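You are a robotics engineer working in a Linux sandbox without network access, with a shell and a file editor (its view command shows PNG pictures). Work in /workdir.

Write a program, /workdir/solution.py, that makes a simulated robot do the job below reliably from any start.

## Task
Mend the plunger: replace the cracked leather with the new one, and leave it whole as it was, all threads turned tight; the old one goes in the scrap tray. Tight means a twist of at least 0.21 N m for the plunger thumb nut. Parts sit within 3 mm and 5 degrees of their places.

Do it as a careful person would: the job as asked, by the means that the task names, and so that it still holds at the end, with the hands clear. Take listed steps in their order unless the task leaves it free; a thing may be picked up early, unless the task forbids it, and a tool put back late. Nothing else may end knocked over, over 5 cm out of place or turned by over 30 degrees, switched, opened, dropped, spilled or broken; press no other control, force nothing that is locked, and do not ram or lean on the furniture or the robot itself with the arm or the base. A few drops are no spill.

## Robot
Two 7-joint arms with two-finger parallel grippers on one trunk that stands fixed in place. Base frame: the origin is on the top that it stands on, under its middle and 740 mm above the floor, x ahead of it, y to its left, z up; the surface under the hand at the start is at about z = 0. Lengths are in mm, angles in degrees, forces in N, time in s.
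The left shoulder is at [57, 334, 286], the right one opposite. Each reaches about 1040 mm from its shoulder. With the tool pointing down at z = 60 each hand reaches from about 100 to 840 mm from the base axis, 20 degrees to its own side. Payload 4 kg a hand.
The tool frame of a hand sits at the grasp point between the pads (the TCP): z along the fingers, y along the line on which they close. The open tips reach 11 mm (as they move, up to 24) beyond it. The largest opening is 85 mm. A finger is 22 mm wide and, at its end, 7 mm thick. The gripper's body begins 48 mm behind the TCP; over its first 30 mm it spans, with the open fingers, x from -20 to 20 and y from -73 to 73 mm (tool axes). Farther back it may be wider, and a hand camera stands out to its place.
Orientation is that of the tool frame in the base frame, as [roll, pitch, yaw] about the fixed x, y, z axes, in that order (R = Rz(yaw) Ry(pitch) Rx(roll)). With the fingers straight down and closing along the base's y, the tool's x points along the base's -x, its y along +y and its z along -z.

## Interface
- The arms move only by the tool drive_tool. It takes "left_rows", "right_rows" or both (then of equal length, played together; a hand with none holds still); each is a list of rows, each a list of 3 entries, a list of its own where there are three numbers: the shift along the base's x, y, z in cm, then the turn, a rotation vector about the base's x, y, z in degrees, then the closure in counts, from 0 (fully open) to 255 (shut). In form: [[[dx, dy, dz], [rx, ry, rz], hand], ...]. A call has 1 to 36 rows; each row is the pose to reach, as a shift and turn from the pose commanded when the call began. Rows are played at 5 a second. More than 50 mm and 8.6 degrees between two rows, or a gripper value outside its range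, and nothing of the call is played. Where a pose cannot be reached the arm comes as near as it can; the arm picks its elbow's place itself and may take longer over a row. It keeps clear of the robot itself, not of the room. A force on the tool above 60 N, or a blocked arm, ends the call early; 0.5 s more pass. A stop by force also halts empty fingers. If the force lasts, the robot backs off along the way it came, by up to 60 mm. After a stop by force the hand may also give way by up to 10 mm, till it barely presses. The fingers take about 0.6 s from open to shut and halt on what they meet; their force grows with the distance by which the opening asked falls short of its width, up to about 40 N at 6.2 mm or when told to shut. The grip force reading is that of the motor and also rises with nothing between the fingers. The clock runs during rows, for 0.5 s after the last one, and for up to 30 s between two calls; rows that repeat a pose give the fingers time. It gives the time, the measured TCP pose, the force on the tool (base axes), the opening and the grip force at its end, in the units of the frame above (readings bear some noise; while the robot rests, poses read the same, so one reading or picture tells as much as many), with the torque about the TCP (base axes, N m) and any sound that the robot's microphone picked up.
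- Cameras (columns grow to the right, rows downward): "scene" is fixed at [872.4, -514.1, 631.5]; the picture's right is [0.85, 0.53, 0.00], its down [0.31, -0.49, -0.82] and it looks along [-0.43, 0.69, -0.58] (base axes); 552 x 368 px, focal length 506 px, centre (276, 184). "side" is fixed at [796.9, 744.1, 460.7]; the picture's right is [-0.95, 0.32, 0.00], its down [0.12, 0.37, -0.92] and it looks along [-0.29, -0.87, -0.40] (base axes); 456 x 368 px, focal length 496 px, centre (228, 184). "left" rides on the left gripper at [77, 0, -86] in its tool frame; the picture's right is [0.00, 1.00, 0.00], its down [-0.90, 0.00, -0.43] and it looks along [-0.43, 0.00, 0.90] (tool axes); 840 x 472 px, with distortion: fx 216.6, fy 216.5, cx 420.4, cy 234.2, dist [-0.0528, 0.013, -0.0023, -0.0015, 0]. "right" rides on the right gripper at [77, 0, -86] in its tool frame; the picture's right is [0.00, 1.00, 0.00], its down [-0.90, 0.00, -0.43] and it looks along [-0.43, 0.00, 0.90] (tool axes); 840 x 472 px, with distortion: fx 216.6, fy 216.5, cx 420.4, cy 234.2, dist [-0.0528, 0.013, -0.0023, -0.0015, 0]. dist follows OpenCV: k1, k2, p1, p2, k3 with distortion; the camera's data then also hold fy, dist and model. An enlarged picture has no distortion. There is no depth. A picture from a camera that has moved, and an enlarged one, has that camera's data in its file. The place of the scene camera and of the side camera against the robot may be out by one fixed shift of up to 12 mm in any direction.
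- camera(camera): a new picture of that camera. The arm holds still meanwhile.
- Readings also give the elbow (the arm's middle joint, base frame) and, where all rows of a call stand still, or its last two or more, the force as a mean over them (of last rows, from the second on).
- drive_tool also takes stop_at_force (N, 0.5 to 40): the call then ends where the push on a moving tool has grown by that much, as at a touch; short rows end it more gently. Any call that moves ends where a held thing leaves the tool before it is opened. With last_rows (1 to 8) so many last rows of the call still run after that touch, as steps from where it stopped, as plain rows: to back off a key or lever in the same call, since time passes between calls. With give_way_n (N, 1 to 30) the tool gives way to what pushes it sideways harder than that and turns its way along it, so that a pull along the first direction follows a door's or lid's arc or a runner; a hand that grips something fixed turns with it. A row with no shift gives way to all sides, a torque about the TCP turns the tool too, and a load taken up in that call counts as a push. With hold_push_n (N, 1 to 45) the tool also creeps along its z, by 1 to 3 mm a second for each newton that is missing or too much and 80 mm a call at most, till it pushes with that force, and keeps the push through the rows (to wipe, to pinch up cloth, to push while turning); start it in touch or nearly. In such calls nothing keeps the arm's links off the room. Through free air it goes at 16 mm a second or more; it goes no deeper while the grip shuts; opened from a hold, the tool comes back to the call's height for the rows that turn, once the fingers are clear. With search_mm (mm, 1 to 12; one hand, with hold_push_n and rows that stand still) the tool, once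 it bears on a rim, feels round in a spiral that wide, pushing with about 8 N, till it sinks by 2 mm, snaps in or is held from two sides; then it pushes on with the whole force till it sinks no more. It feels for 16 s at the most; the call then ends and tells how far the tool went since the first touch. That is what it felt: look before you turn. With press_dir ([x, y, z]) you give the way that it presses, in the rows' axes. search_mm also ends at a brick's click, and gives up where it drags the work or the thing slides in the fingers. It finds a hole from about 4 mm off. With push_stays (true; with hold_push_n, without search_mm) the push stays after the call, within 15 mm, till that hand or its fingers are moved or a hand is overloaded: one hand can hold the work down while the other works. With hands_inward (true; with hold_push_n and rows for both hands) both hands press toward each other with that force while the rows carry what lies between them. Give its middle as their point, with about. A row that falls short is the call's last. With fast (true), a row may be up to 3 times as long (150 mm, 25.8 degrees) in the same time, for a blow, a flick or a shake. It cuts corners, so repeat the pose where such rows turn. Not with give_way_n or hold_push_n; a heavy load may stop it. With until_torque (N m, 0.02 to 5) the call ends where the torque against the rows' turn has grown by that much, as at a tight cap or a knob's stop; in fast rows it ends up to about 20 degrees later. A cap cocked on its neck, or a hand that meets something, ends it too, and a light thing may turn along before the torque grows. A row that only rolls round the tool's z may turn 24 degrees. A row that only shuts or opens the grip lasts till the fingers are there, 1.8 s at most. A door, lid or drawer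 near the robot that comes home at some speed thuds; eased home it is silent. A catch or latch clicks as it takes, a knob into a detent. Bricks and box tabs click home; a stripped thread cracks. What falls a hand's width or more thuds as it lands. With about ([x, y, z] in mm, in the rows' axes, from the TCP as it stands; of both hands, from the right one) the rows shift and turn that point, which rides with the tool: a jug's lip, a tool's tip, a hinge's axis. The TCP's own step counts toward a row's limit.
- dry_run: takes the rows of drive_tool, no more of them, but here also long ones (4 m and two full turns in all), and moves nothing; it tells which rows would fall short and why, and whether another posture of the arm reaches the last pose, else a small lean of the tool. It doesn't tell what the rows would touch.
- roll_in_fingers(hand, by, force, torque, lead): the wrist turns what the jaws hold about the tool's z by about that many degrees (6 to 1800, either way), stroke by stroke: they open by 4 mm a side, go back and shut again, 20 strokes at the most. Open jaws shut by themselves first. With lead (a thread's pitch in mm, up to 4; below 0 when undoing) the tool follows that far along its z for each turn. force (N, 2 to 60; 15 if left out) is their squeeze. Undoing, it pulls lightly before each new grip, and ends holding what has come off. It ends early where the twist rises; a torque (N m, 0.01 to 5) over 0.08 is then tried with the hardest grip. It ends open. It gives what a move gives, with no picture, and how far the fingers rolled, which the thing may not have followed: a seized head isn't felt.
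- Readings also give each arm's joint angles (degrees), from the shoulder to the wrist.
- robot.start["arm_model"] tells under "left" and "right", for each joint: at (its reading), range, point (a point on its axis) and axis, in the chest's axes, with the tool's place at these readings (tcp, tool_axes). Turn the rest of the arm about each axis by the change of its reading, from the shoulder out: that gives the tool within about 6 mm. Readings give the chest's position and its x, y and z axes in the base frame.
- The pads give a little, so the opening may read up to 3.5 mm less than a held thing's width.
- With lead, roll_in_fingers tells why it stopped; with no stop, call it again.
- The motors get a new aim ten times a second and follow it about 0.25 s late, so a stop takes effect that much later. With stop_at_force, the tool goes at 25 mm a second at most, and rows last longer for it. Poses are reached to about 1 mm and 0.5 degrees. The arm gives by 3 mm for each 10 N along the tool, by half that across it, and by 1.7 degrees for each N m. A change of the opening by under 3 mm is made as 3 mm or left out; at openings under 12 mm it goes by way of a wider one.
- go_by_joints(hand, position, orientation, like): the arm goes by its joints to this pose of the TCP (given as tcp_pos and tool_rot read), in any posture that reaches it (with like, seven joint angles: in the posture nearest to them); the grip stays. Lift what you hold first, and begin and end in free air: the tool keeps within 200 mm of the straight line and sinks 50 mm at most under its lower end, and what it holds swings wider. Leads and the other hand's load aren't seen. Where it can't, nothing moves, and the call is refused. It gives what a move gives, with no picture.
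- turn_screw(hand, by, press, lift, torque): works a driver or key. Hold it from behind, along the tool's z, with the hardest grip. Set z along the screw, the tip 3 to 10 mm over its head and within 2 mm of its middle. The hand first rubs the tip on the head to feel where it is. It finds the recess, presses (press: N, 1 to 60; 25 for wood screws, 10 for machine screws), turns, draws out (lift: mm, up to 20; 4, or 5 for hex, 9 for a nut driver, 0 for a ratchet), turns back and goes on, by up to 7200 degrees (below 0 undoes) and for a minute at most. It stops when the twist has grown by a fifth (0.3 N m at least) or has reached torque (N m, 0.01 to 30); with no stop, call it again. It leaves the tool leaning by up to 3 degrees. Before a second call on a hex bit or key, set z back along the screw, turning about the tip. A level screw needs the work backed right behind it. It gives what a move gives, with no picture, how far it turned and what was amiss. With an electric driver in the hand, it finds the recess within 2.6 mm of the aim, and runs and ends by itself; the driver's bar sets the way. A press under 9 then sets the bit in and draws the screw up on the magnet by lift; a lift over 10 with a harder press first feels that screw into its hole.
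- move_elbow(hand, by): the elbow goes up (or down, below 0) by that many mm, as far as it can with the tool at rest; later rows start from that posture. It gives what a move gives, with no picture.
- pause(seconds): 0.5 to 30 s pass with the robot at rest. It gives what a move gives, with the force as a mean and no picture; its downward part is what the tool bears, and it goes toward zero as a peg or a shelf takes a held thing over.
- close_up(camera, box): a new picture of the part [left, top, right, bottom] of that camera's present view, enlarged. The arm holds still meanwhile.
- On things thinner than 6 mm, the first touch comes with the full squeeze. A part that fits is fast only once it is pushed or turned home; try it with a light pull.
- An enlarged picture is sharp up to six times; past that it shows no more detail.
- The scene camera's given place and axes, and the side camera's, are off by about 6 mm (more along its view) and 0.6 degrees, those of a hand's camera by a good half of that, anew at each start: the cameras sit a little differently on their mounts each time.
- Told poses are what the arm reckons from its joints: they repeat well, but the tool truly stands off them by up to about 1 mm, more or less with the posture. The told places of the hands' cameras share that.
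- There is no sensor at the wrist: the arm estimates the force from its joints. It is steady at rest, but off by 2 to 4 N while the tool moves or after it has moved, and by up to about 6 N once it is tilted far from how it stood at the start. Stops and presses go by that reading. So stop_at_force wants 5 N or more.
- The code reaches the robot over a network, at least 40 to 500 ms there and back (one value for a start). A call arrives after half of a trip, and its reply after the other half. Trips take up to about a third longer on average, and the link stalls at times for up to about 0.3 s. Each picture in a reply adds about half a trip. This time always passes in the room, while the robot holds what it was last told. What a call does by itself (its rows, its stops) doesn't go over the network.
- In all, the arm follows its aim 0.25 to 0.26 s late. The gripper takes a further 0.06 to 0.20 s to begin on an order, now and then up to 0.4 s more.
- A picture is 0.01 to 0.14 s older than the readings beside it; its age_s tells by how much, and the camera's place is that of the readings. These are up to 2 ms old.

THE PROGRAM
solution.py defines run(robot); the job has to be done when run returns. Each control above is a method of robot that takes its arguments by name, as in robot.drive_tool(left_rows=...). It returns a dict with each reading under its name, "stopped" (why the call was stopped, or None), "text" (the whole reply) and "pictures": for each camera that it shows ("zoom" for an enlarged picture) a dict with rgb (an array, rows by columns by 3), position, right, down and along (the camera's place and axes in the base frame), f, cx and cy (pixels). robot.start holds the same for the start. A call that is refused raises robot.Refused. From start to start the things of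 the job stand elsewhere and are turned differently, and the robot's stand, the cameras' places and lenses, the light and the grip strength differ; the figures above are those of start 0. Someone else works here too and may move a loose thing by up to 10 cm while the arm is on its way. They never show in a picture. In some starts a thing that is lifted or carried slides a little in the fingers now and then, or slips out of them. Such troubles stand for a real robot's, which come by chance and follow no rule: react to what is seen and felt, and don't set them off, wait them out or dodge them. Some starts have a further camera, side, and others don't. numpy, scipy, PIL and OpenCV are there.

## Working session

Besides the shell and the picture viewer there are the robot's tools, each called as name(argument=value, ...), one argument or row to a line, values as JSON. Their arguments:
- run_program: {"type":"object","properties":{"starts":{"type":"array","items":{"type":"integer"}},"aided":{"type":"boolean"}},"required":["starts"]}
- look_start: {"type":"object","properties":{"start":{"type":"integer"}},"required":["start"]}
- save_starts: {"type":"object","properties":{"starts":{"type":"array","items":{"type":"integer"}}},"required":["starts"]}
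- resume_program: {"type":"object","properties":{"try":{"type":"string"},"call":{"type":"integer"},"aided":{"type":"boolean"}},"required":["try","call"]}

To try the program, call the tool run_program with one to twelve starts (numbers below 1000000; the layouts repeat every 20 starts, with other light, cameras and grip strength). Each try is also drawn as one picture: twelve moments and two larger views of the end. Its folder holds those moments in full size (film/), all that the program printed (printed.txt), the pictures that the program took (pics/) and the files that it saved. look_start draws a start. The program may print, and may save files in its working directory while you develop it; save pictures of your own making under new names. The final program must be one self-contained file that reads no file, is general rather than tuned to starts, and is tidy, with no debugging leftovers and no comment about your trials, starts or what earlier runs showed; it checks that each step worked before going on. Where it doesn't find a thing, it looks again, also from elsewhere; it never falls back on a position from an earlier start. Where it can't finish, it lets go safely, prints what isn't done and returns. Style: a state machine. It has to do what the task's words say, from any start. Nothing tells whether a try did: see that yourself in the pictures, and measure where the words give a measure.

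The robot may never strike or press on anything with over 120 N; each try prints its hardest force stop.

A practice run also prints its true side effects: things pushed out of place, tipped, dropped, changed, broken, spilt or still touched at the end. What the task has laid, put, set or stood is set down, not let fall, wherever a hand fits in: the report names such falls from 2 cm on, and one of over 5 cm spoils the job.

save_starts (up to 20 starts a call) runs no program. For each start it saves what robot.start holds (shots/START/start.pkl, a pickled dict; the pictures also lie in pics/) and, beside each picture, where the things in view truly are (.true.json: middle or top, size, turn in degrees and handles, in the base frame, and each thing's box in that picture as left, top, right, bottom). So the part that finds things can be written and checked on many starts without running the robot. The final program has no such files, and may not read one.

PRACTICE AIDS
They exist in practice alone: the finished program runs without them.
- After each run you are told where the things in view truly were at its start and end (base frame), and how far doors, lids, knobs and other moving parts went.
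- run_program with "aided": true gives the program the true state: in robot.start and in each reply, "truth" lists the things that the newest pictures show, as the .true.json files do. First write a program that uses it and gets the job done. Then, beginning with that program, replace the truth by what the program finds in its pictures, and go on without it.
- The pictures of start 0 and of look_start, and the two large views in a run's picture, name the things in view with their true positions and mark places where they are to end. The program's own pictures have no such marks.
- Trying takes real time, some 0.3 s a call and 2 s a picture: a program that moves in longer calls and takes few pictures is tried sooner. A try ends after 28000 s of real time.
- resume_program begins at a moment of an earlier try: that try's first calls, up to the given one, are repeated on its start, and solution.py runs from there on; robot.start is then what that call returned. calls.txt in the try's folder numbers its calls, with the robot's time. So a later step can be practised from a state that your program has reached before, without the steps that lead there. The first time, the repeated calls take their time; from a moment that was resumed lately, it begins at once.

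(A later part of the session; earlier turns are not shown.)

```bash
cd /workdir; sed -n 1,520p sol.py
```

```text
"""Mends the plunger: takes off its thumb nut and spreader, swaps the cracked leather for the new one, puts
spreader and nut back and turns the nut tight. The cracked leather goes into the scrap tray.

Things are found by fitting their outlines to the pictures. Lengths are in mm and angles in degrees; places are in
the base frame unless they are said to be in the tool's.
"""
from collections import namedtuple

import cv2
import numpy as np
from scipy.spatial.transform import Rotation

# ---------------------------------------------------------------------------------------------------- geometry

UP = np.array([0., 0., 1.])
LEVEL = np.eye(3)
DOWN = np.diag([1., -1., -1.])

# Where a thing is: the middle of its foot and its axes; for a fit also how well edges and colours agree (0 to 1).
Place = namedtuple('Place', 'foot axes edges colour', defaults=(LEVEL, 0., 0.))


def turn(vector):
    """The rotation matrix of a rotation vector."""
    return Rotation.from_rotvec(np.asarray(vector, float), degrees=True).as_matrix()


def turn_vector(matrix):
    return Rotation.from_matrix(matrix).as_rotvec(degrees=True)


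def unit(vectors):
    return vectors / (np.linalg.norm(vectors, axis=-1, keepdims=True) + 1e-9)


def distance(one, other):
    return float(np.linalg.norm(one - other))


def angle_between(one, other):
    return float(np.degrees(np.arccos(np.clip(one @ other, -1, 1))))


def turn_onto(one, other):
    """The smallest rotation that takes one direction to the other."""
    return turn(unit(np.cross(one, other) + [0, 1e-6, 0]) * angle_between(one, other))


def direction(heading):
    return np.array([np.cos(np.radians(heading)), np.sin(np.radians(heading)), 0.])


def heading_of(vector):
    return float(np.degrees(np.arctan2(vector[1], vector[0])))


def at_height(point, height):
    return np.array([point[0], point[1], height], float)


def tool_axes(heading, lean=0.):
    """The tool pointing down, its camera towards the heading, its body leaning that way by lean."""
    return turn(heading * UP) @ DOWN @ turn([0, -lean, 0])


def heading_and_tilt(axes):
    """Splits the tool's axes into a heading and a rotation vector, in its own axes, away from pointing down."""
    upright = turn_onto(axes[:, 2], -UP) @ axes
    return heading_of(upright[:, 0]), turn_vector(upright.T @ axes)


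# ------------------------------------------------------------------------------------------------------ seeing

class Shape:
    """A turned part: its sections, as counter-clockwise (radius, height) corners, swept round its axis.

    A corner with a third entry is too soft to show as an edge. With a core (half length, half width) the
    sections are swept round that rectangle. Swatches are (radius, height, colour) of places of known colour."""
    CELL = 0.1

    def __init__(self, sections, swatches=(), core=(0., 0.)):
        self.sections = [np.array([corner[:2] for corner in section], float) for section in sections]
        self.swatches = swatches
        self.core = np.array(core, float)
        corners = np.vstack(self.sections)
        self.rim, self.height = corners.max(0)
        self.radius = self.rim + np.hypot(*core)
        self.low = corners.min(0) - 1
        solid = np.zeros(((corners.max(0) + 1 - self.low) / self.CELL).astype(int)[::-1], np.uint8)
        for section in self.sections:
            cv2.fillPoly(solid, [np.round((section - self.low) / self.CELL).astype(np.int32)], 1)
        self.solid = cv2.erode(solid, np.ones((5, 5), np.uint8))
        self.spacing = max(0.8, self.radius / 30)
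        loops = [self.loop(*corner) for section in sections for corner in section if len(corner) == 2]
        self.points, self.tangents = (np.vstack(part) for part in zip(*loops))

    def loop(self, radius, height):
        """Points and tangents once round the part."""
        count = 4 * max(round(np.pi * radius / 2 / self.spacing), 0 if self.core.any() else 3)
        angles = np.linspace(0, 2 * np.pi, 2 * count + 1)[1::2]
        out = np.column_stack([np.cos(angles), np.sin(angles)])
        flat = np.sign(out) * self.core + radius * out
        for across in (0, 1):
            normals = np.outer([1, -1], np.eye(2)[across])
            for along in np.arange(-self.core[1 - across] + self.spacing / 2, self.core[1 - across], self.spacing):
                flat = np.vstack([flat, normals * (self.core + radius) + along * np.eye(2)[1 - across]])
                out = np.vstack([out, normals])
        return (np.column_stack([flat, np.full(len(flat), height)]),
                np.column_stack([-out[:, 1], out[:, 0], np.zeros(len(out))]))

    def flanks(self, eye):
        """Points and tangents of the lines where the outer walls turn away from the eye."""
        points, tangents = [np.zeros((0, 3))], [np.zeros((0, 3))]
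        for section in [] if self.core.any() else self.sections:
            for (r0, z0), (r1, z1) in zip(section, np.roll(section, -1, 0)):
                if z1 - z0 < 2:
                    continue
                cosine = (r0 + (r1 - r0) / (z1 - z0) * (eye[2] - z0)) / (np.hypot(*eye[:2]) + 1e-6)
                if abs(cosine) > 0.95:
                    continue
                for heading in heading_of(eye) + np.degrees(np.arccos(cosine)) * np.array([1, -1]):
                    foot, top = r0 * direction(heading) + z0 * UP, r1 * direction(heading) + z1 * UP
                    shares = np.arange(1, z1 - z0, 2 * self.spacing)[:, None] / (z1 - z0)
                    points.append(foot + shares * (top - foot))
                    tangents.append(np.tile(unit(top - foot), (len(shares), 1)))
        return np.vstack(points), np.vstack(tangents)

    def radii(self, points):
        return np.linalg.norm(np.maximum(np.abs(points[..., :2]) - self.core, 0), axis=-1)

    def visible(self, points, eye):
        """Which of its own points the part does not hide from the eye."""
        steps = 0.5 + np.linspace(0, 1, 50) ** 1.5 * np.hypot(self.height, 2 * self.radius)
        rays = points[:, None] + unit(eye - points)[:, None] * steps[:, None]
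        columns = np.clip((self.radii(rays) - self.low[0]) / self.CELL + 0.5, 0, self.solid.shape[1] - 1)
        rows = np.clip((rays[..., 2] - self.low[1]) / self.CELL + 0.5, 0, self.solid.shape[0] - 1)
        return self.solid[rows.astype(int), columns.astype(int)].max(1) == 0

    def edges(self, place, eye):
        """The edges seen from the eye, as points and tangents."""
        eye = (eye - place.foot) @ place.axes
        points, tangents = (np.vstack(pair) for pair in zip((self.points, self.tangents), self.flanks(eye)))
        seen = self.visible(points, eye)
        return place.foot + points[seen] @ place.axes.T, tangents[seen] @ place.axes.T

    def patches(self, place, eye):
        """The swatches seen from the eye, as (points, colour)."""
        for radius, height, colour in self.swatches:
            points = self.loop(radius, height)[0]
            points = points[self.visible(points, (eye - place.foot) @ place.axes)]
            if len(points) > 8:
                yield place.foot + points[::len(points) // 8] @ place.axes.T, colour

    def middle(self, place):
        return place.foot + place.axes[:, 2] * self.height / 2

    def gap(self, place, points):
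        """How far the points lie beside or above the part."""
        beside = self.radii((points - place.foot) @ place.axes) - self.rim
        top = (place.foot + self.points @ place.axes.T)[:, 2].max()
        return np.maximum(beside, points[..., 2] - top)


class View:
    """An undistorted picture with its camera, which sits by shift off its told place.

    With a frame (origin, axes), places are given in that frame."""

    def __init__(self, picture, shift=(0., 0., 0.), frame=(np.zeros(3), LEVEL)):
        self.eye = (np.array(picture['position'], float) + shift - frame[0]) @ frame[1]
        self.axes = np.array([picture[name] for name in ('right', 'down', 'along')], float) @ frame[1]
        self.f = picture['f']
        self.centre = np.array([picture['cx'], picture['cy']]) - 0.5
        smooth = cv2.GaussianBlur(np.asarray(picture['rgb'], np.float32), (0, 0), 1.2)
        dx, dy = cv2.Sobel(smooth, -1, 1, 0, scale=0.45), cv2.Sobel(smooth, -1, 0, 1, scale=0.45)
        xx, yy, xy = (dx * dx).mean(2), (dy * dy).mean(2), (dx * dy).mean(2)
        faint = (4 + 0.05 * smooth.mean(2)) ** 2
        self.slope = np.dstack([xx - yy, 2 * xy, xx + yy, faint])
        red, green, blue = (smooth + 4).transpose(2, 0, 1)
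        self.tint = np.dstack([(red - green) / (red + green), (green - blue) / (green + blue), smooth.max(2)])

    def pixels(self, points):
        local = (points - self.eye) @ self.axes.T
        return self.centre + self.f * local[..., :2] / np.maximum(local[..., 2:], 1.)

    def scale(self, point):
        """Pixels for a millimetre at that point."""
        return self.f / max((point - self.eye) @ self.axes[2], 30.)

    def normals(self, points, tangents):
        """The normals of edges in the picture, and the same with their angles doubled."""
        dx, dy = unit(self.pixels(points + 0.1 * tangents) - self.pixels(points)).T
        return np.column_stack([dy, -dx]), np.column_stack([dy * dy - dx * dx, -2 * dx * dy])

    @staticmethod
    def sample(image, pixels):
        """The image's values at rows of pixels; zero outside the picture."""
        pixels = pixels.astype(np.float32)
        return np.concatenate([cv2.remap(image, pixels[row:row + 30000], None, cv2.INTER_LINEAR)
                               for row in range(0, len(pixels), 30000)])

    def likeness(self, colour, points):
        """How well each row of points keeps within a colour's bounds."""
        tint = self.sample(self.tint, self.pixels(points))
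        low, high = np.array(colour, np.float32).T
        beyond = np.maximum(np.maximum(low - tint, tint - high), 0) / np.array([0.03, 0.04, 15], np.float32)
        return (np.exp(-0.5 * (beyond ** 2).sum(-1)) * (tint[..., 2] > 0)).mean(1)

    def colour_match(self, shape, place, shifts):
        """The mean likeness of the shape's swatches, for each shift of its place."""
        shares = [self.likeness(colour, points + shifts[:, None]) for points, colour in shape.patches(place, self.eye)]
        return np.mean(shares, 0) if shares else np.full(len(shifts), 0.5)

    def nearest_edges(self, points, tangents, reach):
        """For each point: its normal, how many pixels along it the picture has a like edge, and how clear that is."""
        normals, doubled = self.normals(points, tangents)
        steps = np.arange(-np.ceil(reach) - 1, np.ceil(reach) + 2)
        slope = self.sample(self.slope, self.pixels(points)[:, None] + normals[:, None] * steps[:, None])
        aligned = (slope[..., :2] * doubled[:, None]).sum(-1)
        strength = np.sqrt(np.maximum(aligned + slope[..., 2], 0))
        before, here, after = strength[:, :-2], strength[:, 1:-1], strength[:, 2:]
        clear = np.maximum(aligned / (slope[..., 2] + slope[..., 3] + 1e-3), 0)[:, 1:-1]
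        clear = clear * ((here >= before) & (here > after))
        best = np.argmax(clear * np.exp(-0.5 * (steps[1:-1] / reach) ** 2), 1)
        pick = np.arange(len(points)), best
        between = 0.5 * (before[pick] - after[pick]) / np.minimum(before[pick] - 2 * here[pick] + after[pick], -1e-6)
        return normals, steps[1:-1][best] + np.clip(between, -0.5, 0.5), clear[pick]

    def refine(self, shape, place, doubt, reach):
        """Moves the shape by up to about reach till its edges lie on the picture's.

        doubt tells how far it may be off along and about the frame's axes."""
        scale = self.scale(place.foot)
        finest = max(0.4 * shape.spacing * scale, 1.5)
        stiffness = 1 / np.maximum(doubt, 0.01) ** 2
        moved = np.zeros(6)
        for span in np.geomspace(max(reach * scale, finest), finest, 7):
            points, tangents = shape.edges(place, self.eye)
            normals, offsets, clear = self.nearest_edges(points, tangents, span)
            local = (points - self.eye) @ self.axes.T
            depth = np.maximum(local[:, 2:], 1.)
            across = np.hstack([normals, -(normals * local[:, :2]).sum(1, keepdims=True) / depth])
            by_shift = self.f / depth * (across @ self.axes)
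            jacobian = np.hstack([by_shift, np.radians(np.cross(points - place.foot, by_shift))])
            step = np.zeros(6)
            for _ in range(3):
                trust = clear / (1 + ((offsets - jacobian @ step) / (0.5 * span)) ** 2)
                weighted = jacobian.T * trust * 250 / len(points) / span ** 2
                step = np.linalg.solve(weighted @ jacobian + np.diag(stiffness), weighted @ offsets - stiffness * moved)
            moved += step
            place = Place(place.foot + step[:3], turn(step[3:]) @ place.axes)
        found = np.minimum(1.6 * clear, 1) * np.exp(-0.5 * ((offsets - jacobian @ step) / finest) ** 2)
        return place._replace(edges=found.mean(), colour=self.colour_match(shape, place, np.zeros((1, 3)))[0])

    def candidates(self, shape, places, radius, step, count, allowed):
        """The likeliest among the places shifted level by up to the radius."""
        ticks = np.arange(-int(radius / step), int(radius / step) + 1) * step
        grid = np.stack(np.meshgrid(ticks, ticks, [0.]), -1).reshape(-1, 3)
        grid = grid[np.linalg.norm(grid, axis=1) <= radius]
        grain = self.slope[..., :2] / (self.slope[..., 2:3] + self.slope[..., 3:])
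        grain = cv2.GaussianBlur(grain, (0, 0), max(0.4 * step * self.scale(places[0].foot), 0.5))
        scored = []
        for place in places:
            shifts = grid if allowed is None else grid[allowed(shape.middle(place) + grid)]
            if not len(shifts):
                continue
            colour = self.colour_match(shape, place, shifts)
            likely = colour >= 0.5 * colour.max()
            shifts, colour = shifts[likely], colour[likely]
            points, tangents = shape.edges(place, self.eye)
            points, tangents = (part[::max(1, len(points) // 150)] for part in (points, tangents))
            along = self.sample(grain, self.pixels(points + shifts[:, None])) * self.normals(points, tangents)[1]
            score = along.sum(-1).mean(1) * (0.5 + colour)
            for _ in range(count):
                best = np.argmax(score)
                if score[best] > 0:
                    scored.append((score[best], Place(place.foot + shifts[best], place.axes)))
                score[np.linalg.norm(shifts - shifts[best], axis=1) < 2.5 * step] = 0
        return [place for _, place in sorted(scored, key=lambda entry: -entry[0])[:count]]

    def find(self, shape, places, radius, step, doubt, count=4, allowed=None):
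        """The best fit of the shape within the radius of any of the places."""
        fits = [self.refine(shape, place, doubt, 1.5 * step)
                for place in self.candidates(shape, places, radius, step, count, allowed)]
        return max(fits, key=merit, default=Place(places[0].foot))


def merit(fit):
    return fit.edges * (0.5 + 0.5 * fit.colour)


def sure(fit, edges=0.5):
    return fit.edges >= edges and fit.colour >= 0.45


# -------------------------------------------------------------------------------------------------- the things

# Colours, as bounds of redness, yellowness and brightness.
ORANGE = ((0.13, 0.45), (0.16, 0.6), (25, 255))
BRASS = ((0.0, 0.25), (0.14, 0.75), (20, 255))
IRON = ((-0.05, 0.06), (-0.05, 0.09), (20, 255))
BLACK = ((-0.08, 0.1), (-0.08, 0.14), (0, 85))
RED = ((0.2, 0.6), (-0.02, 0.15), (50, 255))
SLATE = ((-0.1, 0.02), (-0.12, 0.05), (40, 180))
WOOD = ((0.0, 0.1), (0.04, 0.17), (100, 255))
FELT = ((-0.2, -0.03), (0.0, 0.17), (50, 220))
GROUND = ((-0.2, 0.11), (-0.1, 0.2), (40, 255))

SOFT = 'soft'
NUT_SECTION = [(5.35, 0), (9, 0), (9, 3.9), (15.55, 3.9), (15.55, 13.9), (5.35, 13.9)]
SPREADER_SECTION = [(5.45, 0), (19.7, 0), (20.5, 5.9), (13.4, 7), (12, 8.5, SOFT), (12, 25.4, SOFT), (11.4, 26),
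                    (5.45, 26)]
CUP_SECTION = [(11.2, 0), (24.3, 0, SOFT), (25.5, 2), (25.95, 16.8), (23.6, 16.8), (22.25, 4.85), (21, 3.3, SOFT),
               (11.1, 3.3)]
STUD_SECTION = [(-1, -6.3, SOFT), (22.7, -6.3), (22.7, -0.2), (10.4, 0.3), (9.3, 3), (4.6, 3), (4.6, 28, SOFT),
                (5, 28.5, SOFT), (5, 39, SOFT), (4, 40), (-1, 40, SOFT)]

BOARD_TOP = 9.
TRAY_FLOOR = 4.
FLANGE = BOARD_TOP + 49         # the height of the plunger's flange, from which its seats are counted
STUD_TOP = 40.
THREAD_START = 38.5             # where the nut's foot first rests on the thread
PITCH = 1.5
TWIST_NEEDED = 0.21
TWIST_WANTED = 0.32
FLYING = FLANGE + 53            # the fingers and their load travel above this height

# A thing to be found. For a part that is handled: the opening at which it is held, the opening asked for that,
# how far above its foot the fingertips hold it, and its seat on the plunger.
Thing = namedtuple('Thing', 'name shape width shut tips seat', defaults=(None,) * 4)

BOARD = Thing('work board', Shape([[(-1, 0, SOFT), (0.1, 0, SOFT), (0.1, BOARD_TOP), (-1, BOARD_TOP, SOFT)]],
                                  [(-15, BOARD_TOP, WOOD), (25, 0, FELT)], (230, 120)))
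BLOCK = Thing('plunger', Shape([[(-1, 0, SOFT), (3, 0), (3, 23, SOFT), (2.6, 24.4), (1, 25, SOFT), (-1, 25, SOFT)]],
                               [(-5, 25, SLATE)], (57, 42)))
TRAY = Thing('scrap tray', Shape([[(-1, 0, SOFT), (11.5, 0), (11.5, 27.3), (9, 27.3, SOFT), (9, TRAY_FLOOR, SOFT),
                                   (-1, TRAY_FLOOR, SOFT)]], [(2, TRAY_FLOOR, RED), (10, 27.3, RED)], (38, 38)))
NUT = Thing('thumb nut', Shape([NUT_SECTION], [(10.5, 13.9, BRASS), (12.5, 3.9, BRASS)]), 31.2, 0, 3.5, 29)
SPREADER = Thing('spreader', Shape([SPREADER_SECTION], [(17, 6.5, IRON), (8.5, 26, IRON), (12, 0, IRON)]),
                 23.9, 0, 14.5, 3)
NEW = Thing('new leather', Shape([CUP_SECTION], [(17, 3.3, ORANGE), (25.8, 10, ORANGE), (17, 0, ORANGE)]),
            49, 43.4, 4, 0)
OLD = Thing('cracked leather', Shape([CUP_SECTION], [(17, 3.3, BLACK), (25.8, 10, BLACK), (17, 0, BLACK)]),
            49, 43.4, 4, 0)
AS_FOUND = (OLD, SPREADER, NUT)
MENDED = (NEW, SPREADER, NUT)


def plunger_shape(stack, nut_lift=0.):
    """The plunger's flange and stud with these parts on them."""
    sections, swatches = [STUD_SECTION], [] if stack else [(17, 0, BRASS)]
    for part in stack:
        seat = part.seat + nut_lift * (part is NUT)
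        section = {NUT: NUT_SECTION, SPREADER: SPREADER_SECTION}.get(part, CUP_SECTION)
        sections.append([(corner[0], corner[1] + seat, *corner[2:]) for corner in section])
        swatches += [(radius, height + seat, colour) for radius, height, colour in part.shape.swatches]
    return Shape(sections, swatches)


def lying_places(thing, middle, ground):
    """The ways in which the thing can lie on the ground with its middle over that point."""
    shape = thing.shape
    if shape.core.any():
        span = 90 if shape.core[0] == shape.core[1] else 180
        return [Place(at_height(middle, ground), turn(heading * UP))
                for heading in range(0, span, 5 if thing is BOARD else 10)]
    tilts = [(0, 0), (180, 0)] + [(17, heading) for heading in range(0, 360, 45)]
    tilts += [(110 if thing is SPREADER else 90, heading) for heading in range(0, 360, 20)]
    places = []
    for tilt, heading in tilts:
        axes = turn(tilt * direction(heading))
        lowest = (shape.points @ axes.T)[:, 2].min()
        places.append(Place(at_height(middle - axes[:, 2] * shape.height / 2, ground - lowest), axes))
    return places


# ------------------------------------------------------------------------------------------------------ moving

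class Setback(Exception):
    """A step did not work out."""


class Link:
    """The robot's controls, and its latest readings."""

    def __init__(self, robot):
        self.robot = robot
        self.readings = robot.start

    def call(self, control, **arguments):
        try:
            self.readings = {**self.readings, **getattr(self.robot, control)(**arguments)}
        except self.robot.Refused as refusal:
            raise Setback(f'{control} was refused: {refusal}') from refusal
        return self.readings

    def close_up(self, camera, picture, eye, axes, point, half):
        """An enlarged picture of what lies within half of the point; picture is an earlier one of that camera."""
        local = (point - eye) @ axes.T
        centre = np.array([picture['cx'], picture['cy']]) + picture['f'] * local[:2] / max(local[2], 30.)
        size = np.array(np.shape(picture['rgb'])[1::-1])
        rows = np.clip(picture['f'] * half * np.linalg.norm(local) / max(local[2], 30.) ** 2, 40, size[1] / 2)
        reach = size * rows / size[1]
        centre = np.clip(centre, reach, size - reach)
        box = [int(round(edge)) for edge in (*(centre - reach), *(centre + reach))]
        return self.call('close_up', camera=camera, box=box)['pictures']['zoom']


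def tip_reach(opening):
    """How far the fingertips stand beyond the TCP."""
    return float(np.interp(opening, [0, 24, 32, 52, 85], [24, 23.7, 23.2, 20.5, 11]))


def hand_points(opening):
    """Points, in the tool's frame, on the outside of the fingers, the gripper and its camera."""
    half = opening / 2
    corners = [(11, half + 7, 23), (11, half + 15, 8), (14, half + 25, -20), (20, 73, -48)]
    points = [(x * sx, y * sy, z) for x, y, z in corners for sx in (-1, 0, 1) for sy in (-1, 1)]
    points += [(x, y, -80) for x in (-54, 65, 97) for y in (-25, 0, 25)]
    return np.array(points, float)


class Arm:
    """One arm with its gripper and camera."""
    WRIST = 310.            # from the TCP back to the wrist
    REACH = 722.            # from the shoulder to the wrist, with the elbow still bent
    STAND_BY = 380.
    POSTURE = [-45., 20., -50., 85., 15., 80., 0.]

    def __init__(self, link, name):
        self.link, self.name = link, name
        self.side = 1 if name == 'left' else -1
        self.shoulder = np.array([57., 334. * self.side, 286.])
        self.closure = 0
        self.aim = position, axes = self.pose()
        self.picture = link.readings['pictures'].get(name) or link.call('camera', camera=name)['pictures'][name]
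        self.camera_place = (np.array(self.picture['position']) - position) @ axes
        self.camera_axes = np.array([self.picture[axis] for axis in ('right', 'down', 'along')]) @ axes
        self.camera_shift = np.zeros(3)

    def read(self, reading):
        return np.array(self.link.readings[f'{self.name}_{reading}'], float)

    def pose(self):
        return self.read('tcp_pos'), Rotation.from_euler('xyz', self.read('tool_rot'), degrees=True).as_matrix()

    def bearing(self, point):
        """The heading at which the wrist is near the middle of its range when the hand is over the point."""
        return heading_of(point - self.shoulder)

    def stretch(self, position, axes):
        """The distance from shoulder to wrist."""
        return distance(position - self.WRIST * axes[:, 2], self.shoulder)

    def swing(self, change, position):
        """The way round, for a change of heading, that leaves the last joint nearest to its middle."""
        joint = -self.side * self.read('joint angles')[6] - self.bearing(position) + self.bearing(self.aim[0])
        short = (change + 180) % 360 - 180
        if abs(short) < 10 or abs(joint + short) < 160:
            return short
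        return min((short, short - 360, short + 360), key=lambda swing: abs(joint + swing))

    def drive(self, poses, **options):
        """Plays poses as rows; tells whether a touch that was asked for ended them."""
        start, start_axes = self.aim
        rows = [[((position - start) / 10).tolist(), turn_vector(axes @ start_axes.T).tolist(), self.closure]
                for position, axes in poses]
        stopped = self.link.call('drive_tool', **{f'{self.name}_rows': rows}, **options)['stopped']
        position, axes = self.pose()
        if stopped:
            self.aim = position, (start_axes if np.allclose(poses[-1][1], start_axes, atol=0.01) else axes)
            if 'stop_at_force' in options and 'asked' in stopped:
                return True
            raise Setback(stopped)
        aim, aim_axes = poses[-1]
        miss = turn_vector(axes @ aim_axes.T)
        if distance(position, aim) > 6 or np.linalg.norm(miss) > 4:
            self.aim = position, axes
            raise Setback(f'the {self.name} hand fell short of its aim')
        self.aim = aim + 0.35 * (position - aim), turn(0.35 * miss) @ aim_axes
        return False

    def move(self, position=None, axes=None, pace=35., **options):
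        """Moves in a straight line, by pace a row; tells whether a touch that was asked for ended the move."""
        start, start_axes = self.aim
        position = start if position is None else position
        heading, tilt = heading_and_tilt(start_axes)
        end_heading, end_tilt = heading_and_tilt(start_axes if axes is None else axes)
        swing = self.swing(end_heading - heading, position)
        turning = abs(swing) + distance(end_tilt, tilt)
        count = int(max(distance(position, start) / pace, turning / 7.5)) + 1
        poses = [(start + share * (position - start),
                  tool_axes(heading + share * swing) @ turn(tilt + share * (end_tilt - tilt)))
                 for share in np.arange(1, count + 1) / count]
        poses += poses[-1:]
        size = 36 if turning < 150 else 20
        return any(self.drive(poses[first:first + size], **options) for first in range(0, len(poses), size))

    def settle(self, position, axes):
        """Moves to the pose as exactly as the arm can."""
        for _ in range(4):
            self.move(position, axes, pace=15)
            if distance(self.pose()[0][:2], position[:2]) < 0.35:
                break

    def set_opening(self, opening):
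        """Sets the opening that the next rows ask for."""
        self.closure = int(np.clip(round((85.3 - opening) / 0.335), 0, 255))

    def grip(self, opening, **options):
        """Opens or shuts the fingers; gives the opening at which they halt."""
        self.set_opening(opening)
        self.drive([self.aim] * 3, **options)
        return float(self.read('opening'))

    def holds(self, part):
        return abs(self.read('opening') - part.width) < 4 and self.read('grip_force') > 6

    def roll(self, by, **options):
        """Turns the nut along its thread, stroke by stroke; gives the reason for an early end."""
```

```bash
cd /workdir; sed -n 520,1173p sol.py
```

```text
        """Turns the nut along its thread, stroke by stroke; gives the reason for an early end."""
        stopped = self.link.call('roll_in_fingers', hand=self.name, by=by, lead=float(np.copysign(PITCH, by)),
                                 **options)['stopped']
        self.aim = self.pose()
        self.set_opening(NUT.shut if self.holds(NUT) else self.read('opening'))
        return stopped or ''

    def stand_by(self):
        """Goes out of the way, high up on its own side, and takes a posture that leaves all joints room."""
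        position = np.array([400., 380. * self.side, self.STAND_BY])
        axes = tool_axes(self.bearing(position))
        here, here_axes = self.aim
        if distance(here, position) < 10:
            return
        inward = unit(at_height(self.shoulder - here, 0))
        risen = at_height(here, max(here[2], self.STAND_BY))
        while self.stretch(risen, here_axes) > self.REACH - 20:
            risen += 10 * inward
        self.move(risen, pace=45)
        try:
            angles = Rotation.from_matrix(axes).as_euler('xyz', degrees=True)
            self.link.call('go_by_joints', hand=self.name, position=position.tolist(), orientation=angles.tolist(),
                           like=self.POSTURE)
            self.aim = self.pose()
        except Setback:
            self.move(position, axes)

    def view(self, point, half, in_tool=False):
        """A close-up of what lies within half of the point; with in_tool, places are in the tool's frame."""
        position, axes = self.pose()
        local = point if in_tool else (point - position) @ axes
        picture = self.link.close_up(self.name, self.picture, self.camera_place + self.camera_shift,
                                     self.camera_axes, local, half)
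        position, axes = self.pose()
        return View(picture, axes @ self.camera_shift, (position, axes) if in_tool else (np.zeros(3), LEVEL))


def planned_hold(part, lean=0.):
    """The part's place in the tool's frame when it is taken upright with the tool leaning."""
    axes = tool_axes(0, lean).T
    tips = np.array([lean / 4, 0, tip_reach(part.width)])
    return Place(tips - axes[:, 2] * (part.tips + abs(lean) / 8), axes)


def tool_pose(hold, place, heading):
    """The tool's position and axes that have a part, held like this, at that place."""
    axes = turn_onto(UP, place.axes[:, 2]) @ tool_axes(heading) @ turn_onto(hold.axes[:, 2], -UP)
    return place.foot - axes @ hold.foot, axes


# ----------------------------------------------------------------------------------------------------- the job

class Job:
    """The state machine. Each state does one step, checks it, and gives the next state."""
    SETBACKS = 14
    ASIDE = 50.             # how far a loaded hand stands back to see past its load
    HOVER = 50.

    def __init__(self, robot):
        self.link = Link(robot)
        self.arms = [Arm(self.link, 'right'), Arm(self.link, 'left')]
        self.main, self.helper = self.arms
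        self.fixed_cameras = {name: picture for name, picture in robot.start['pictures'].items()
                              if name in ('scene', 'side')}
        self.places = {}            # of all that lies on the table
        self.stud = None            # the middle of the plunger's flange
        self.stack = AS_FOUND       # the parts on the stud, from below
        self.held = self.hold = None
        self.scrapped = self.tight = False

    def run(self):
        state, setbacks = self.survey, 0
        while state is not None:
            try:
                state = state()
            except Setback as setback:
                setbacks += 1
                print(f'Setback in "{state.__name__}": {setback}')
                state = self.recover if setbacks <= self.SETBACKS else self.give_up

    def next_step(self):
        """The state that follows from where the parts are."""
        mending = self.stack == MENDED[:len(self.stack)]
        if self.held is OLD:
            return self.scrap
        if self.held is not None:
            return self.fit if mending and self.held is MENDED[len(self.stack)] else self.park
        if not mending:
            return {NUT: self.unscrew, SPREADER: self.pull_spreader}.get(self.stack[-1], self.lift_leather)
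        if not self.scrapped or self.stack != MENDED:
            return self.fetch
        return self.inspect if self.tight else self.tighten

    # ---- states

    def survey(self):
        """Finds board, plunger, tray and new leather roughly, and gives the work to the arm that reaches them best."""
        for arm in self.arms:
            arm.stand_by()
        for thing in (BOARD, BLOCK, TRAY, NEW):
            self.places[thing] = self.search(thing)

        def strain(arm):
            return max(distance(self.places[BLOCK].foot, arm.shoulder) + 60,
                       distance(self.places[NEW].foot, arm.shoulder))

        self.main, self.helper = sorted(self.arms, key=strain)
        return self.gauge

    def gauge(self):
        """Looks at the plunger from three sides, which gives its true place and that of the hand's camera."""
        arm, shape = self.main, plunger_shape(self.stack)
        arm.camera_shift = np.zeros(3)
        guess = at_height(self.places[BLOCK].foot, FLANGE)
        equations, values = [], []
        for swing, radius in ((0, 40), (110, 25), (-110, 25), (0, 25)):
            self.travel(at_height(guess, FLYING + 28), tool_axes(arm.bearing(guess) + swing), 85)
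            fit = arm.view(guess + 22 * UP, radius + 28).find(
                shape, [Place(guess + rise * UP) for rise in (-7, 0, 7)], radius, 1.5, (9, 9, 6, 0, 0, 0))
            if not sure(fit):
                raise Setback('the plunger is not where it was seen')
            equations.append(np.hstack([arm.pose()[1], -LEVEL[:, :2]]))
            values.append(FLANGE * UP - fit.foot)
            guess = fit.foot
        equations, values = np.vstack(equations[1:]), np.concatenate(values[1:])
        solved = np.linalg.lstsq(equations, values, rcond=None)[0]
        if np.abs(equations @ solved - values).max() > 1:
            raise Setback('the views of the plunger disagree')
        arm.camera_shift, self.stud = solved[:3], at_height(solved[3:], FLANGE)
        error = at_height(self.stud - self.places[BLOCK].foot, 0)
        self.places = {thing: place._replace(foot=place.foot + error) for thing, place in self.places.items()}
        return self.next_step()

    def unscrew(self):
        """Undoes the nut and lifts it off."""
        arm = self.main
        self.take_hold_of_nut()
        for _ in range(12):
            self.tight = False
            arm.roll(-1800, force=30)
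            if arm.holds(NUT):
                foot = self.nut_in_fingers().foot
                rise = self.stud[2] + STUD_TOP + 3 - foot[2]
                if not arm.move(arm.aim[0] + max(rise, 3) * UP, pace=1.5, stop_at_force=7):
                    self.taken(NUT, planned_hold(NUT))
                    return self.next_step()
                arm.grip(NUT.width + 14)
            self.centre_on_nut()
        raise Setback('the nut does not come off')

    def pull_spreader(self):
        """Draws the spreader off the stud while the other hand keeps the leather down."""
        arm, helper = self.main, self.helper
        heading, hold = 80 * arm.side, planned_hold(SPREADER, 20)
        self.check_stack()
        position, axes = tool_pose(hold, Place(self.stud + SPREADER.seat * UP), heading)
        self.travel(position + 45 * UP, axes, 38)
        self.close_on(SPREADER, position, axes)
        helper_axes = tool_axes(heading + 180, 50)
        at_leather = self.stud + 8 * UP - 14 * helper_axes[:, 2]
        before = at_leather - 70 * helper_axes[:, 2]
        helper.set_opening(75)
        helper.move(at_height(before + 120 * direction(heading + 180), 300), tool_axes(heading + 180))
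        helper.move(before + 60 * UP + 30 * direction(heading + 180), helper_axes)
        helper.settle(before, helper_axes)
        if helper.move(at_leather, pace=6, stop_at_force=10):
            raise Setback('the helping hand met something')
        for opening in (62, 55, OLD.shut):
            helper.grip(opening, give_way_n=4)
        helper.aim = helper.pose()
        if not helper.holds(OLD):
            raise Setback('the helping hand missed the leather')
        if arm.move(position + (STUD_TOP + 5) * UP, axes, pace=3, stop_at_force=35):
            raise Setback('the spreader sticks')
        self.withdraw_helper()
        self.taken(SPREADER, hold)
        return self.next_step()

    def lift_leather(self):
        """Lifts the leather off the stud, with a lean if the tray is too far for an upright hand."""
        part = self.stack[-1]
        self.check_stack()
        seat = Place(self.stud)
        hold, heading = self.choose_grasp(part, seat, Place(self.places[TRAY].foot + TRAY_FLOOR * UP))
        position, axes = tool_pose(hold, seat, heading)
        self.travel(position + self.HOVER * UP, axes, part.width + 24)
        self.close_on(part, position, axes)
        if self.main.move(position + (STUD_TOP + 8) * UP, axes, pace=4, stop_at_force=12):
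            raise Setback('the leather sticks')
        self.taken(part, hold)
        return self.next_step()

    def fetch(self):
        """Picks up the loose part that is due."""
        part = MENDED[len(self.stack)] if self.scrapped else OLD
        place, hold, heading = self.locate(part)
        position, axes = tool_pose(hold, place, heading)
        self.close_on(part, position, axes)
        self.main.move(position + 15 * UP, pace=8)
        self.taken(part, hold)
        return self.next_step()

    def park(self):
        """Sets the held part down on a free spot of the board."""
        part, spot = self.held, self.free_spot(self.held)
        self.set_down(spot, self.choose_heading(self.hold, spot, part.width + 14)[1], part.width + 14)
        self.places[part] = spot
        return self.next_step()

    def scrap(self):
        """Sets the cracked leather down in the tray and sees that it lies there."""
        arm, opening = self.main, OLD.width + 10
        for _ in range(5):
            tray = self.places[TRAY]
            spot = Place(tray.foot + TRAY_FLOOR * UP)
            heading = self.choose_heading(self.hold, spot, opening)[1]
            position, axes = tool_pose(self.hold, Place(at_height(spot.foot, FLYING)), heading)
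            self.travel(position - (self.ASIDE + 15) * direction(heading), axes)
            fit = arm.view(tray.foot + 15 * UP, 95).find(TRAY.shape, lying_places(TRAY, tray.foot, tray.foot[2]),
                                                         30, 3, (10, 10, 4, 0, 0, 8))
            self.places[TRAY] = fit if sure(fit) else self.search(TRAY, tray.foot)
            if sure(fit) and distance(fit.foot, tray.foot) < 2:
                break
        else:
            raise Setback('the tray does not keep still')
        self.set_down(Place(fit.foot + TRAY_FLOOR * UP), heading, opening)
        self.places[OLD] = spot
        self.check_scrap()
        return self.next_step()

    def fit(self):
        """Puts the held part on the stud: leather and spreader down to their seats, the nut onto its thread."""
        arm, part = self.main, self.held
        self.check_hold()
        if part is NUT and not self.held_squarely():
            return self.park
        heading = self.choose_heading(self.hold, Place(self.stud + part.seat * UP), part.width + 12)[1]
        position, axes = tool_pose(self.hold, Place(at_height(self.stud, FLYING)), heading)
        self.travel(position - self.ASIDE * direction(heading), axes)
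        if not self.see_plunger():
            raise Setback('the plunger does not look as it should')
        for _ in range(4):
            hold = self.hold
            arm.settle(*tool_pose(hold, Place(self.stud + (STUD_TOP + 5) * UP), heading))
            self.check_hold()
            if distance(self.hold.foot, hold.foot) < 0.6:
                break
        if part is NUT and not self.held_squarely():
            return self.park
        seat = self.stud + (THREAD_START if part is NUT else part.seat) * UP
        position, axes = tool_pose(self.hold, Place(seat), heading)
        for force in (6,) if part is NUT else (8, 14):
            arm.move(position - 4 * UP, axes, pace=1.5 if part is NUT else 3, stop_at_force=force)
            short = arm.pose()[0][2] - position[2]
            if short < 1.8:
                break
        else:
            raise Setback(f'the {part.name} stopped {short:.0f} mm above its seat')
        self.stack, self.held = self.stack + (part,), None
        if part is NUT:
            return self.screw_down
        arm.grip(part.width + 14)
        self.rise()
        self.check_stack()
        return self.next_step()

    def tighten(self):
        """Takes up a nut that stands on its thread already."""
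        self.take_hold_of_nut()
        return self.screw_down

    def screw_down(self):
        """Runs the nut down its thread, then turns it on in short strokes till the twist is ample."""
        arm = self.main
        for _ in range(8):
            stopped = arm.roll(1800, force=20, torque=0.3)
            lift = self.centre_on_nut()
            if 'twist' in stopped and lift < 2:
                break
        else:
            raise Setback('the nut does not run down its thread')
        axes = tool_axes(arm.bearing(self.stud) + 30)
        arm.move(axes=axes)
        self.centre_on_nut()
        twist = 0.
        for _ in range(8):
            arm.grip(NUT.shut)
            if not arm.holds(NUT):
                raise Setback('the fingers missed the nut')
            arm.move(axes=turn(-7.4 * UP) @ arm.aim[1])
            loaded = arm.read('ft_torque')[2]
            arm.grip(NUT.width + 9)
            twist = max(twist, loaded - arm.read('ft_torque')[2])
            if twist >= TWIST_WANTED:
                break
        if twist < TWIST_NEEDED + 0.03:
            raise Setback(f'the nut took a twist of only {twist:.2f} N m')
        self.tight = True
        arm.grip(NUT.width + 20)
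        self.rise()
        return self.next_step()

    def inspect(self):
        """Sees that the plunger is whole and the cracked leather in the tray, and takes the hands away."""
        self.check_stack()
        self.check_scrap()
        for arm in self.arms:
            arm.stand_by()
        print('The plunger is mended: new leather in, nut tight, cracked leather in the scrap tray.')

    def recover(self):
        """Frees the hands and finds out where things stand."""
        if self.stud is None:
            return self.survey
        arm = self.main
        self.withdraw_helper()
        if self.held is not None and not arm.holds(self.held):
            self.places[self.held], self.held = Place(at_height(arm.pose()[0], BOARD_TOP)), None
        if self.held is None:
            arm.grip(max(arm.read('opening') + 10, 40))
< truncated lines 321-363 >
...ector(axes @ here_axes.T)) > 12:
            self.rise()
            if opening is not None:
                arm.set_opening(opening)
            arm.move(at_height(position, max(position[2], self.flying_height(axes))), axes, pace)
        elif opening is not None:
            arm.set_opening(opening)
        if distance(arm.aim[0], position) > 1 or opening is not None:
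            arm.move(position, axes, pace)

    def close_on(self, part, position, axes):
        """Feels its way down round the part and grips it."""
        arm = self.main
        way = unit(position - arm.aim[0])
        arm.settle(position - 30 * way, axes)
        if arm.move(position, axes, pace=4, stop_at_force=8) and distance(arm.pose()[0], position) > 2.5:
            raise Setback(f'the fingers met something on their way to the {part.name}')
        arm.grip(part.shut)
        if not arm.holds(part):
            raise Setback(f'the fingers missed the {part.name}')

    def taken(self, part, hold):
        self.held, self.hold = part, hold
        self.stack = tuple(other for other in self.stack if other is not part)
        self.places.pop(part, None)
        self.check_hold()

    def set_down(self, spot, heading, opening):
        """Lowers the held part till it stands on the spot, and lets go."""
        arm = self.main
        position, axes = tool_pose(self.hold, Place(at_height(spot.foot, spot.foot[2] + 35)), heading)
        self.travel(position, axes)
        self.check_hold()
        position, axes = tool_pose(self.hold, spot, heading)
        arm.move(position + 8 * UP, axes, pace=5, stop_at_force=10)
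        touched = arm.move(position - 12 * UP, axes, pace=2, stop_at_force=6)
        if not touched or arm.pose()[0][2] > position[2] + 3:
            raise Setback(f'the {self.held.name} did not come to stand where it should')
        self.held = None
        arm.grip(opening)
        arm.move(arm.aim[0] + 35 * UP, pace=12)

    def withdraw_helper(self):
        helper = self.helper
        position, axes = helper.aim
        if position[2] < FLYING + 30:
            helper.grip(75)
            helper.move(position - 80 * axes[:, 2], pace=15)
        if helper.aim[0][2] < 280:
            outward = unit(at_height(-axes[:, 2], 0))
            helper.move(at_height(helper.aim[0] + 100 * outward, 300), tool_axes(heading_and_tilt(axes)[0]))
        helper.stand_by()

    def take_hold_of_nut(self):
        """Brings the open fingers round the nut on the stud."""
        arm = self.main
        self.check_stack()
        arm.grip(NUT.width + 21)
        fit = arm.view(self.stud + 38 * UP, 40).find(
            NUT.shape, [Place(self.stud + (NUT.seat + lift) * UP) for lift in (0, 5, 10)], 3, 1, (1, 1, 4, 0, 0, 0))
        position, axes = tool_pose(planned_hold(NUT), Place(at_height(self.stud, fit.foot[2])), arm.bearing(self.stud))
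        if arm.move(position, axes, pace=4, stop_at_force=8):
            raise Setback('the fingers met something on their way to the nut')
        arm.settle(position, axes)

    def nut_in_fingers(self):
        """The place of the nut on the stud, seen between the fingers."""
        position, axes = self.main.pose()
        expected = at_height(self.stud, (position + axes @ planned_hold(NUT).foot)[2])
        fit = self.main.view(expected + 9 * UP, 28).find(
            NUT.shape, [Place(expected + lift * UP) for lift in (-4, 0, 4)], 3, 1, (1, 1, 4, 0, 0, 0))
        if not sure(fit, 0.35):
            raise Setback('the nut is not between the fingers')
        return fit

    def centre_on_nut(self):
        """Sets the open hand square round the nut; gives the nut's height above its seat."""
        arm = self.main
        foot = at_height(self.stud, self.nut_in_fingers().foot[2])
        arm.settle(*tool_pose(planned_hold(NUT), Place(foot), heading_and_tilt(arm.aim[1])[0]))
        return foot[2] - FLANGE - NUT.seat

    def held_squarely(self):
        """Whether the held part's axis is the tool's, as turning it needs."""
        return np.hypot(*self.hold.foot[:2]) < 1.5 and angle_between(self.hold.axes[:, 2], -UP) < 3

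    # ---- planning

    def clearance(self, points, besides=None):
        """How far the points keep from the things on the table."""
        gaps = []
        for thing, place in self.places.items():
            if thing is TRAY:
                wall = np.abs(TRAY.shape.radii((points - place.foot) @ place.axes) - TRAY.shape.rim + 1.5) - 1.5
                gaps.append(np.maximum(wall, TRAY.shape.gap(place, points)))
            elif thing is BLOCK:
                set_screw = 13 * place.axes[:, 0]
                gaps += [BLOCK.shape.gap(place, points + shift) for shift in (set_screw, -set_screw)]
            elif thing is not BOARD and thing is not besides:
                gaps.append(thing.shape.gap(place, points))
        return np.min(gaps, 0)

    def choose_heading(self, hold, place, opening, besides=None):
        """The cost and heading of the best way for the hand to stand round a part at that place."""
        arm, best = self.main, (np.inf, self.main.bearing(place.foot))
        for swing in range(-110, 111, 10):
            heading = arm.bearing(place.foot) + swing
            position, axes = tool_pose(hold, place, heading)
            points = position + hand_points(opening) @ axes.T
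            gap = self.clearance(points, besides).min()
            if distance(place.foot[:2], self.stud[:2]) > 10:
                beside = np.linalg.norm(points[:, :2] - self.stud[:2], axis=1) - NEW.shape.radius
                gap = min(gap, np.maximum(beside, points[:, 2] - FLANGE - STUD_TOP - 3).min())
            stretch = max(arm.stretch(at_height(position, height), axes) for height in (position[2], FLYING + 35))
            cost = -min(gap, 15) + 0.03 * abs(swing) + 80 * abs(axes[2, 1]) + 5 * max(stretch - arm.REACH, 0)
            best = min(best, (cost, heading))
        return best

    def choose_grasp(self, part, place, goal=None):
        """The hold and heading with which to take the part, so that it can also be brought to the goal."""
        options = []
        for lean in (0, -15, -25, 15):
            hold = planned_hold(part, lean)
            cost, heading = self.choose_heading(hold, place, part.width + 24, part)
            if goal is not None:
                cost += self.choose_heading(hold, goal, part.width + 10, part)[0]
            options.append((cost + 0.6 * abs(lean), heading, lean))
        _, heading, lean = min(options)
        return planned_hold(part, lean), heading

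    def free_spot(self, part):
        """A spot on the board with room all round for the part and the fingers, not far from the plunger."""
        board, arm = self.places[BOARD], self.main
        half = BOARD.shape.core - part.shape.radius - 14
        grid = np.stack(np.meshgrid(*(np.linspace(-size, size, int(size / 4)) for size in half), [BOARD_TOP]), -1)
        spots = board.foot + grid.reshape(-1, 3) @ board.axes.T
        room = self.clearance(spots, part) - part.shape.radius
        stretch = np.linalg.norm(spots + (FLYING + 26 + arm.WRIST) * UP - arm.shoulder, axis=1)
        score = (np.minimum(room, 45) - 0.08 * np.linalg.norm(spots - self.stud, axis=1)
                 - np.maximum(stretch - arm.REACH + 15, 0))
        return Place(spots[np.argmax(score)])

    # ---- looking

    def check_hold(self):
        """Sees that the part is still in the fingers, and how it sits there."""
        arm, part, hold = self.main, self.held, self.hold
        if not arm.holds(part):
            raise Setback(f'the {part.name} has slipped out of the fingers')
        view = arm.view(part.shape.middle(hold), part.shape.radius + 14, in_tool=True)
        places = [Place(hold.foot + slide * UP, hold.axes) for slide in (-4, 0, 4, 8)]
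        fit = view.find(part.shape, places, 8, 1, (5, 1, 5, 1, 10, 0))
        if angle_between(fit.axes[:, 2], hold.axes[:, 2]) < 3:
            fit = view.refine(part.shape, Place(fit.foot, hold.axes), (5, 1, 5, 0, 0, 0), 1)
        if fit.edges < 0.3:
            raise Setback(f'the {part.name} cannot be made out in the fingers')
        self.hold = fit

    def plunger_view(self):
        return self.main.view(self.stud + 20 * UP, 48)

    def see_plunger(self, view=None):
        """Tells whether the plunger, with the parts that it should bear, is in view, and notes its place."""
        fit = (view or self.plunger_view()).find(plunger_shape(self.stack), [Place(self.stud)], 12, 1.2,
                                                 (5, 5, 0.3, 0, 0, 0), count=2)
        if sure(fit):
            self.move_stud(fit.foot)
        return sure(fit)

    def move_stud(self, foot):
        self.stud = at_height(foot, FLANGE)
        self.places[BLOCK] = self.places[BLOCK]._replace(foot=at_height(foot, BOARD_TOP))

    def read_stack(self):
        """Looks which parts the plunger bears; if it has been moved, looks for it first."""
        arm = self.main
        stacks = {stack[:count] for stack in (AS_FOUND, MENDED) for count in range(4)}
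        stacks = [stack for stack in stacks if self.held not in stack]
        for swing, search in ((0, False), (60, False), (0, True), (-60, True)):
            if search:
                self.move_stud(self.search(BLOCK, self.stud).foot)
            heading = arm.bearing(self.stud) + swing
            axes, aside = tool_axes(heading), 0 if self.held is None else self.ASIDE
            self.travel(at_height(self.stud - aside * direction(heading), self.flying_height(axes) + 4), axes)
            view = self.plunger_view()
            fits = [(view.find(plunger_shape(stack, lift), [Place(self.stud)], 30 if search else 12, 1.2,
                               (5, 5, 0.3, 0, 0, 0), count=2), stack)
                    for stack in stacks for lift in (np.arange(0, 11, 1.5) if NUT in stack else [0])]
            fit, stack = max(fits, key=lambda entry: merit(entry[0]))
            if sure(fit):
                self.stack = stack
                self.move_stud(fit.foot)
                return
        raise Setback('the plunger cannot be made out')

    def check_stack(self):
        expected = self.stack
        self.read_stack()
        if self.stack != expected:
            raise Setback('the plunger bears ' + (', '.join(part.name for part in self.stack) or 'nothing'))

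    def check_scrap(self):
        """Sees that the cracked leather lies in the tray."""
        arm, tray = self.main, self.places[TRAY]
        spot = Place(tray.foot + TRAY_FLOOR * UP)
        hold, heading = self.choose_grasp(OLD, spot)
        position, axes = tool_pose(hold, spot, heading)
        self.travel(position + 80 * UP, axes)
        fit = arm.view(spot.foot + 8 * UP, 65).find(OLD.shape, lying_places(OLD, spot.foot, spot.foot[2])[:2], 28, 1.5,
                                                    (9, 9, 4, 5, 5, 0))
        self.scrapped = sure(fit, 0.35)
        if not self.scrapped:
            raise Setback('the cracked leather is not in the tray')

    def locate(self, part):
        """Hovers over a loose part till two looks agree; gives its place and the hold and heading to take it with."""
        arm, believed, near = self.main, self.places.get(part), None
        for _ in range(8):
            if believed is None:
                believed = self.search(part, near)
            hold, heading = self.choose_grasp(part, believed)
            position, axes = tool_pose(hold, believed, heading)
            self.travel(position + self.HOVER * believed.axes[:, 2], axes, part.width + 24)
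            middle = part.shape.middle(believed)
            view = arm.view(middle, part.shape.radius + 28)
            places = [believed] + lying_places(part, middle, BOARD_TOP - 4)
            fit = view.find(part.shape, places, 28, 1.5, (9, 9, 5, 10, 10, 0), count=6)
            if not sure(fit):
                believed, near = None, middle
                continue
            if angle_between(fit.axes[:, 2], UP) < 4:
                fit = view.refine(part.shape, Place(fit.foot), (5, 5, 3, 0, 0, 0), 1)
            self.places[part] = fit
            if (believed.edges and distance(fit.foot, believed.foot) < 1.5
                    and angle_between(fit.axes[:, 2], believed.axes[:, 2]) < 3):
                return fit, hold, heading
            believed = fit
        raise Setback(f'the {part.name} cannot be made out')

    def look_down_on(self, point, height):
        arm = self.main
        heading = arm.bearing(point)
        axes = tool_axes(heading)
        position = at_height(point - arm.camera_place[0] * direction(heading), height)
        while arm.stretch(position, axes) > arm.REACH - 10:
            position -= 10 * direction(heading)
        self.travel(position, axes)
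        return arm.view(at_height(point, BOARD_TOP), 0.65 * height)

    def overviews(self, near):
        """Views of the table from one place after another."""
        board = self.places.get(BOARD)
        if near is not None:
            yield self.look_down_on(near, 240)
        if self.held is None:
            self.main.stand_by()
        for name in self.fixed_cameras:
            yield View(self.link.call('camera', camera=name)['pictures'][name])
        if board is None:
            spots = [np.array([550., across, 0.]) for across in (0, -200, 200)]
        else:
            spots = [board.foot + along * board.axes[:, 0] for along in (0, -190, 190)]
        for spot in spots:
            yield self.look_down_on(spot, 380 if board is None else 300)

    def search(self, thing, near=None):
        """The rough place of a thing anywhere on or about the board."""
        shape, board = thing.shape, self.places.get(BOARD)
        ring = np.array([(shape.radius + 14) * direction(heading) for heading in range(0, 360, 45)])
        for view in self.overviews(near):
            def allowed(points):
                good = BOARD.shape.radii((points - board.foot) @ board.axes) < 150
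                if not shape.core.any():
                    good &= view.likeness(GROUND, at_height(points[0], BOARD_TOP) + (points - points[0])[:, None] + ring) > 0.55
                    good &= np.linalg.norm((points - self.places[BLOCK].foot)[:, :2], axis=1) > 28
                return good

            if thing is BOARD:
                fit = view.find(shape, lying_places(thing, [550, 0], 0), 400, 12, (30, 30, 0, 0, 0, 5))
            elif shape.core.any():
                fit = view.find(shape, lying_places(thing, board.foot, BOARD_TOP), 400, 5, (10, 10, 0, 0, 0, 8),
                                allowed=allowed)
            else:
                fit = view.find(shape, lying_places(thing, board.foot, BOARD_TOP)[:1], 400, 2.5, (10, 10, 3, 6, 6, 0),
                                allowed=allowed)
            if sure(fit):
                return fit._replace(edges=0.)
        raise Setback(f'the {thing.name} is nowhere to be seen')


def run(robot):
    Job(robot).run()
```

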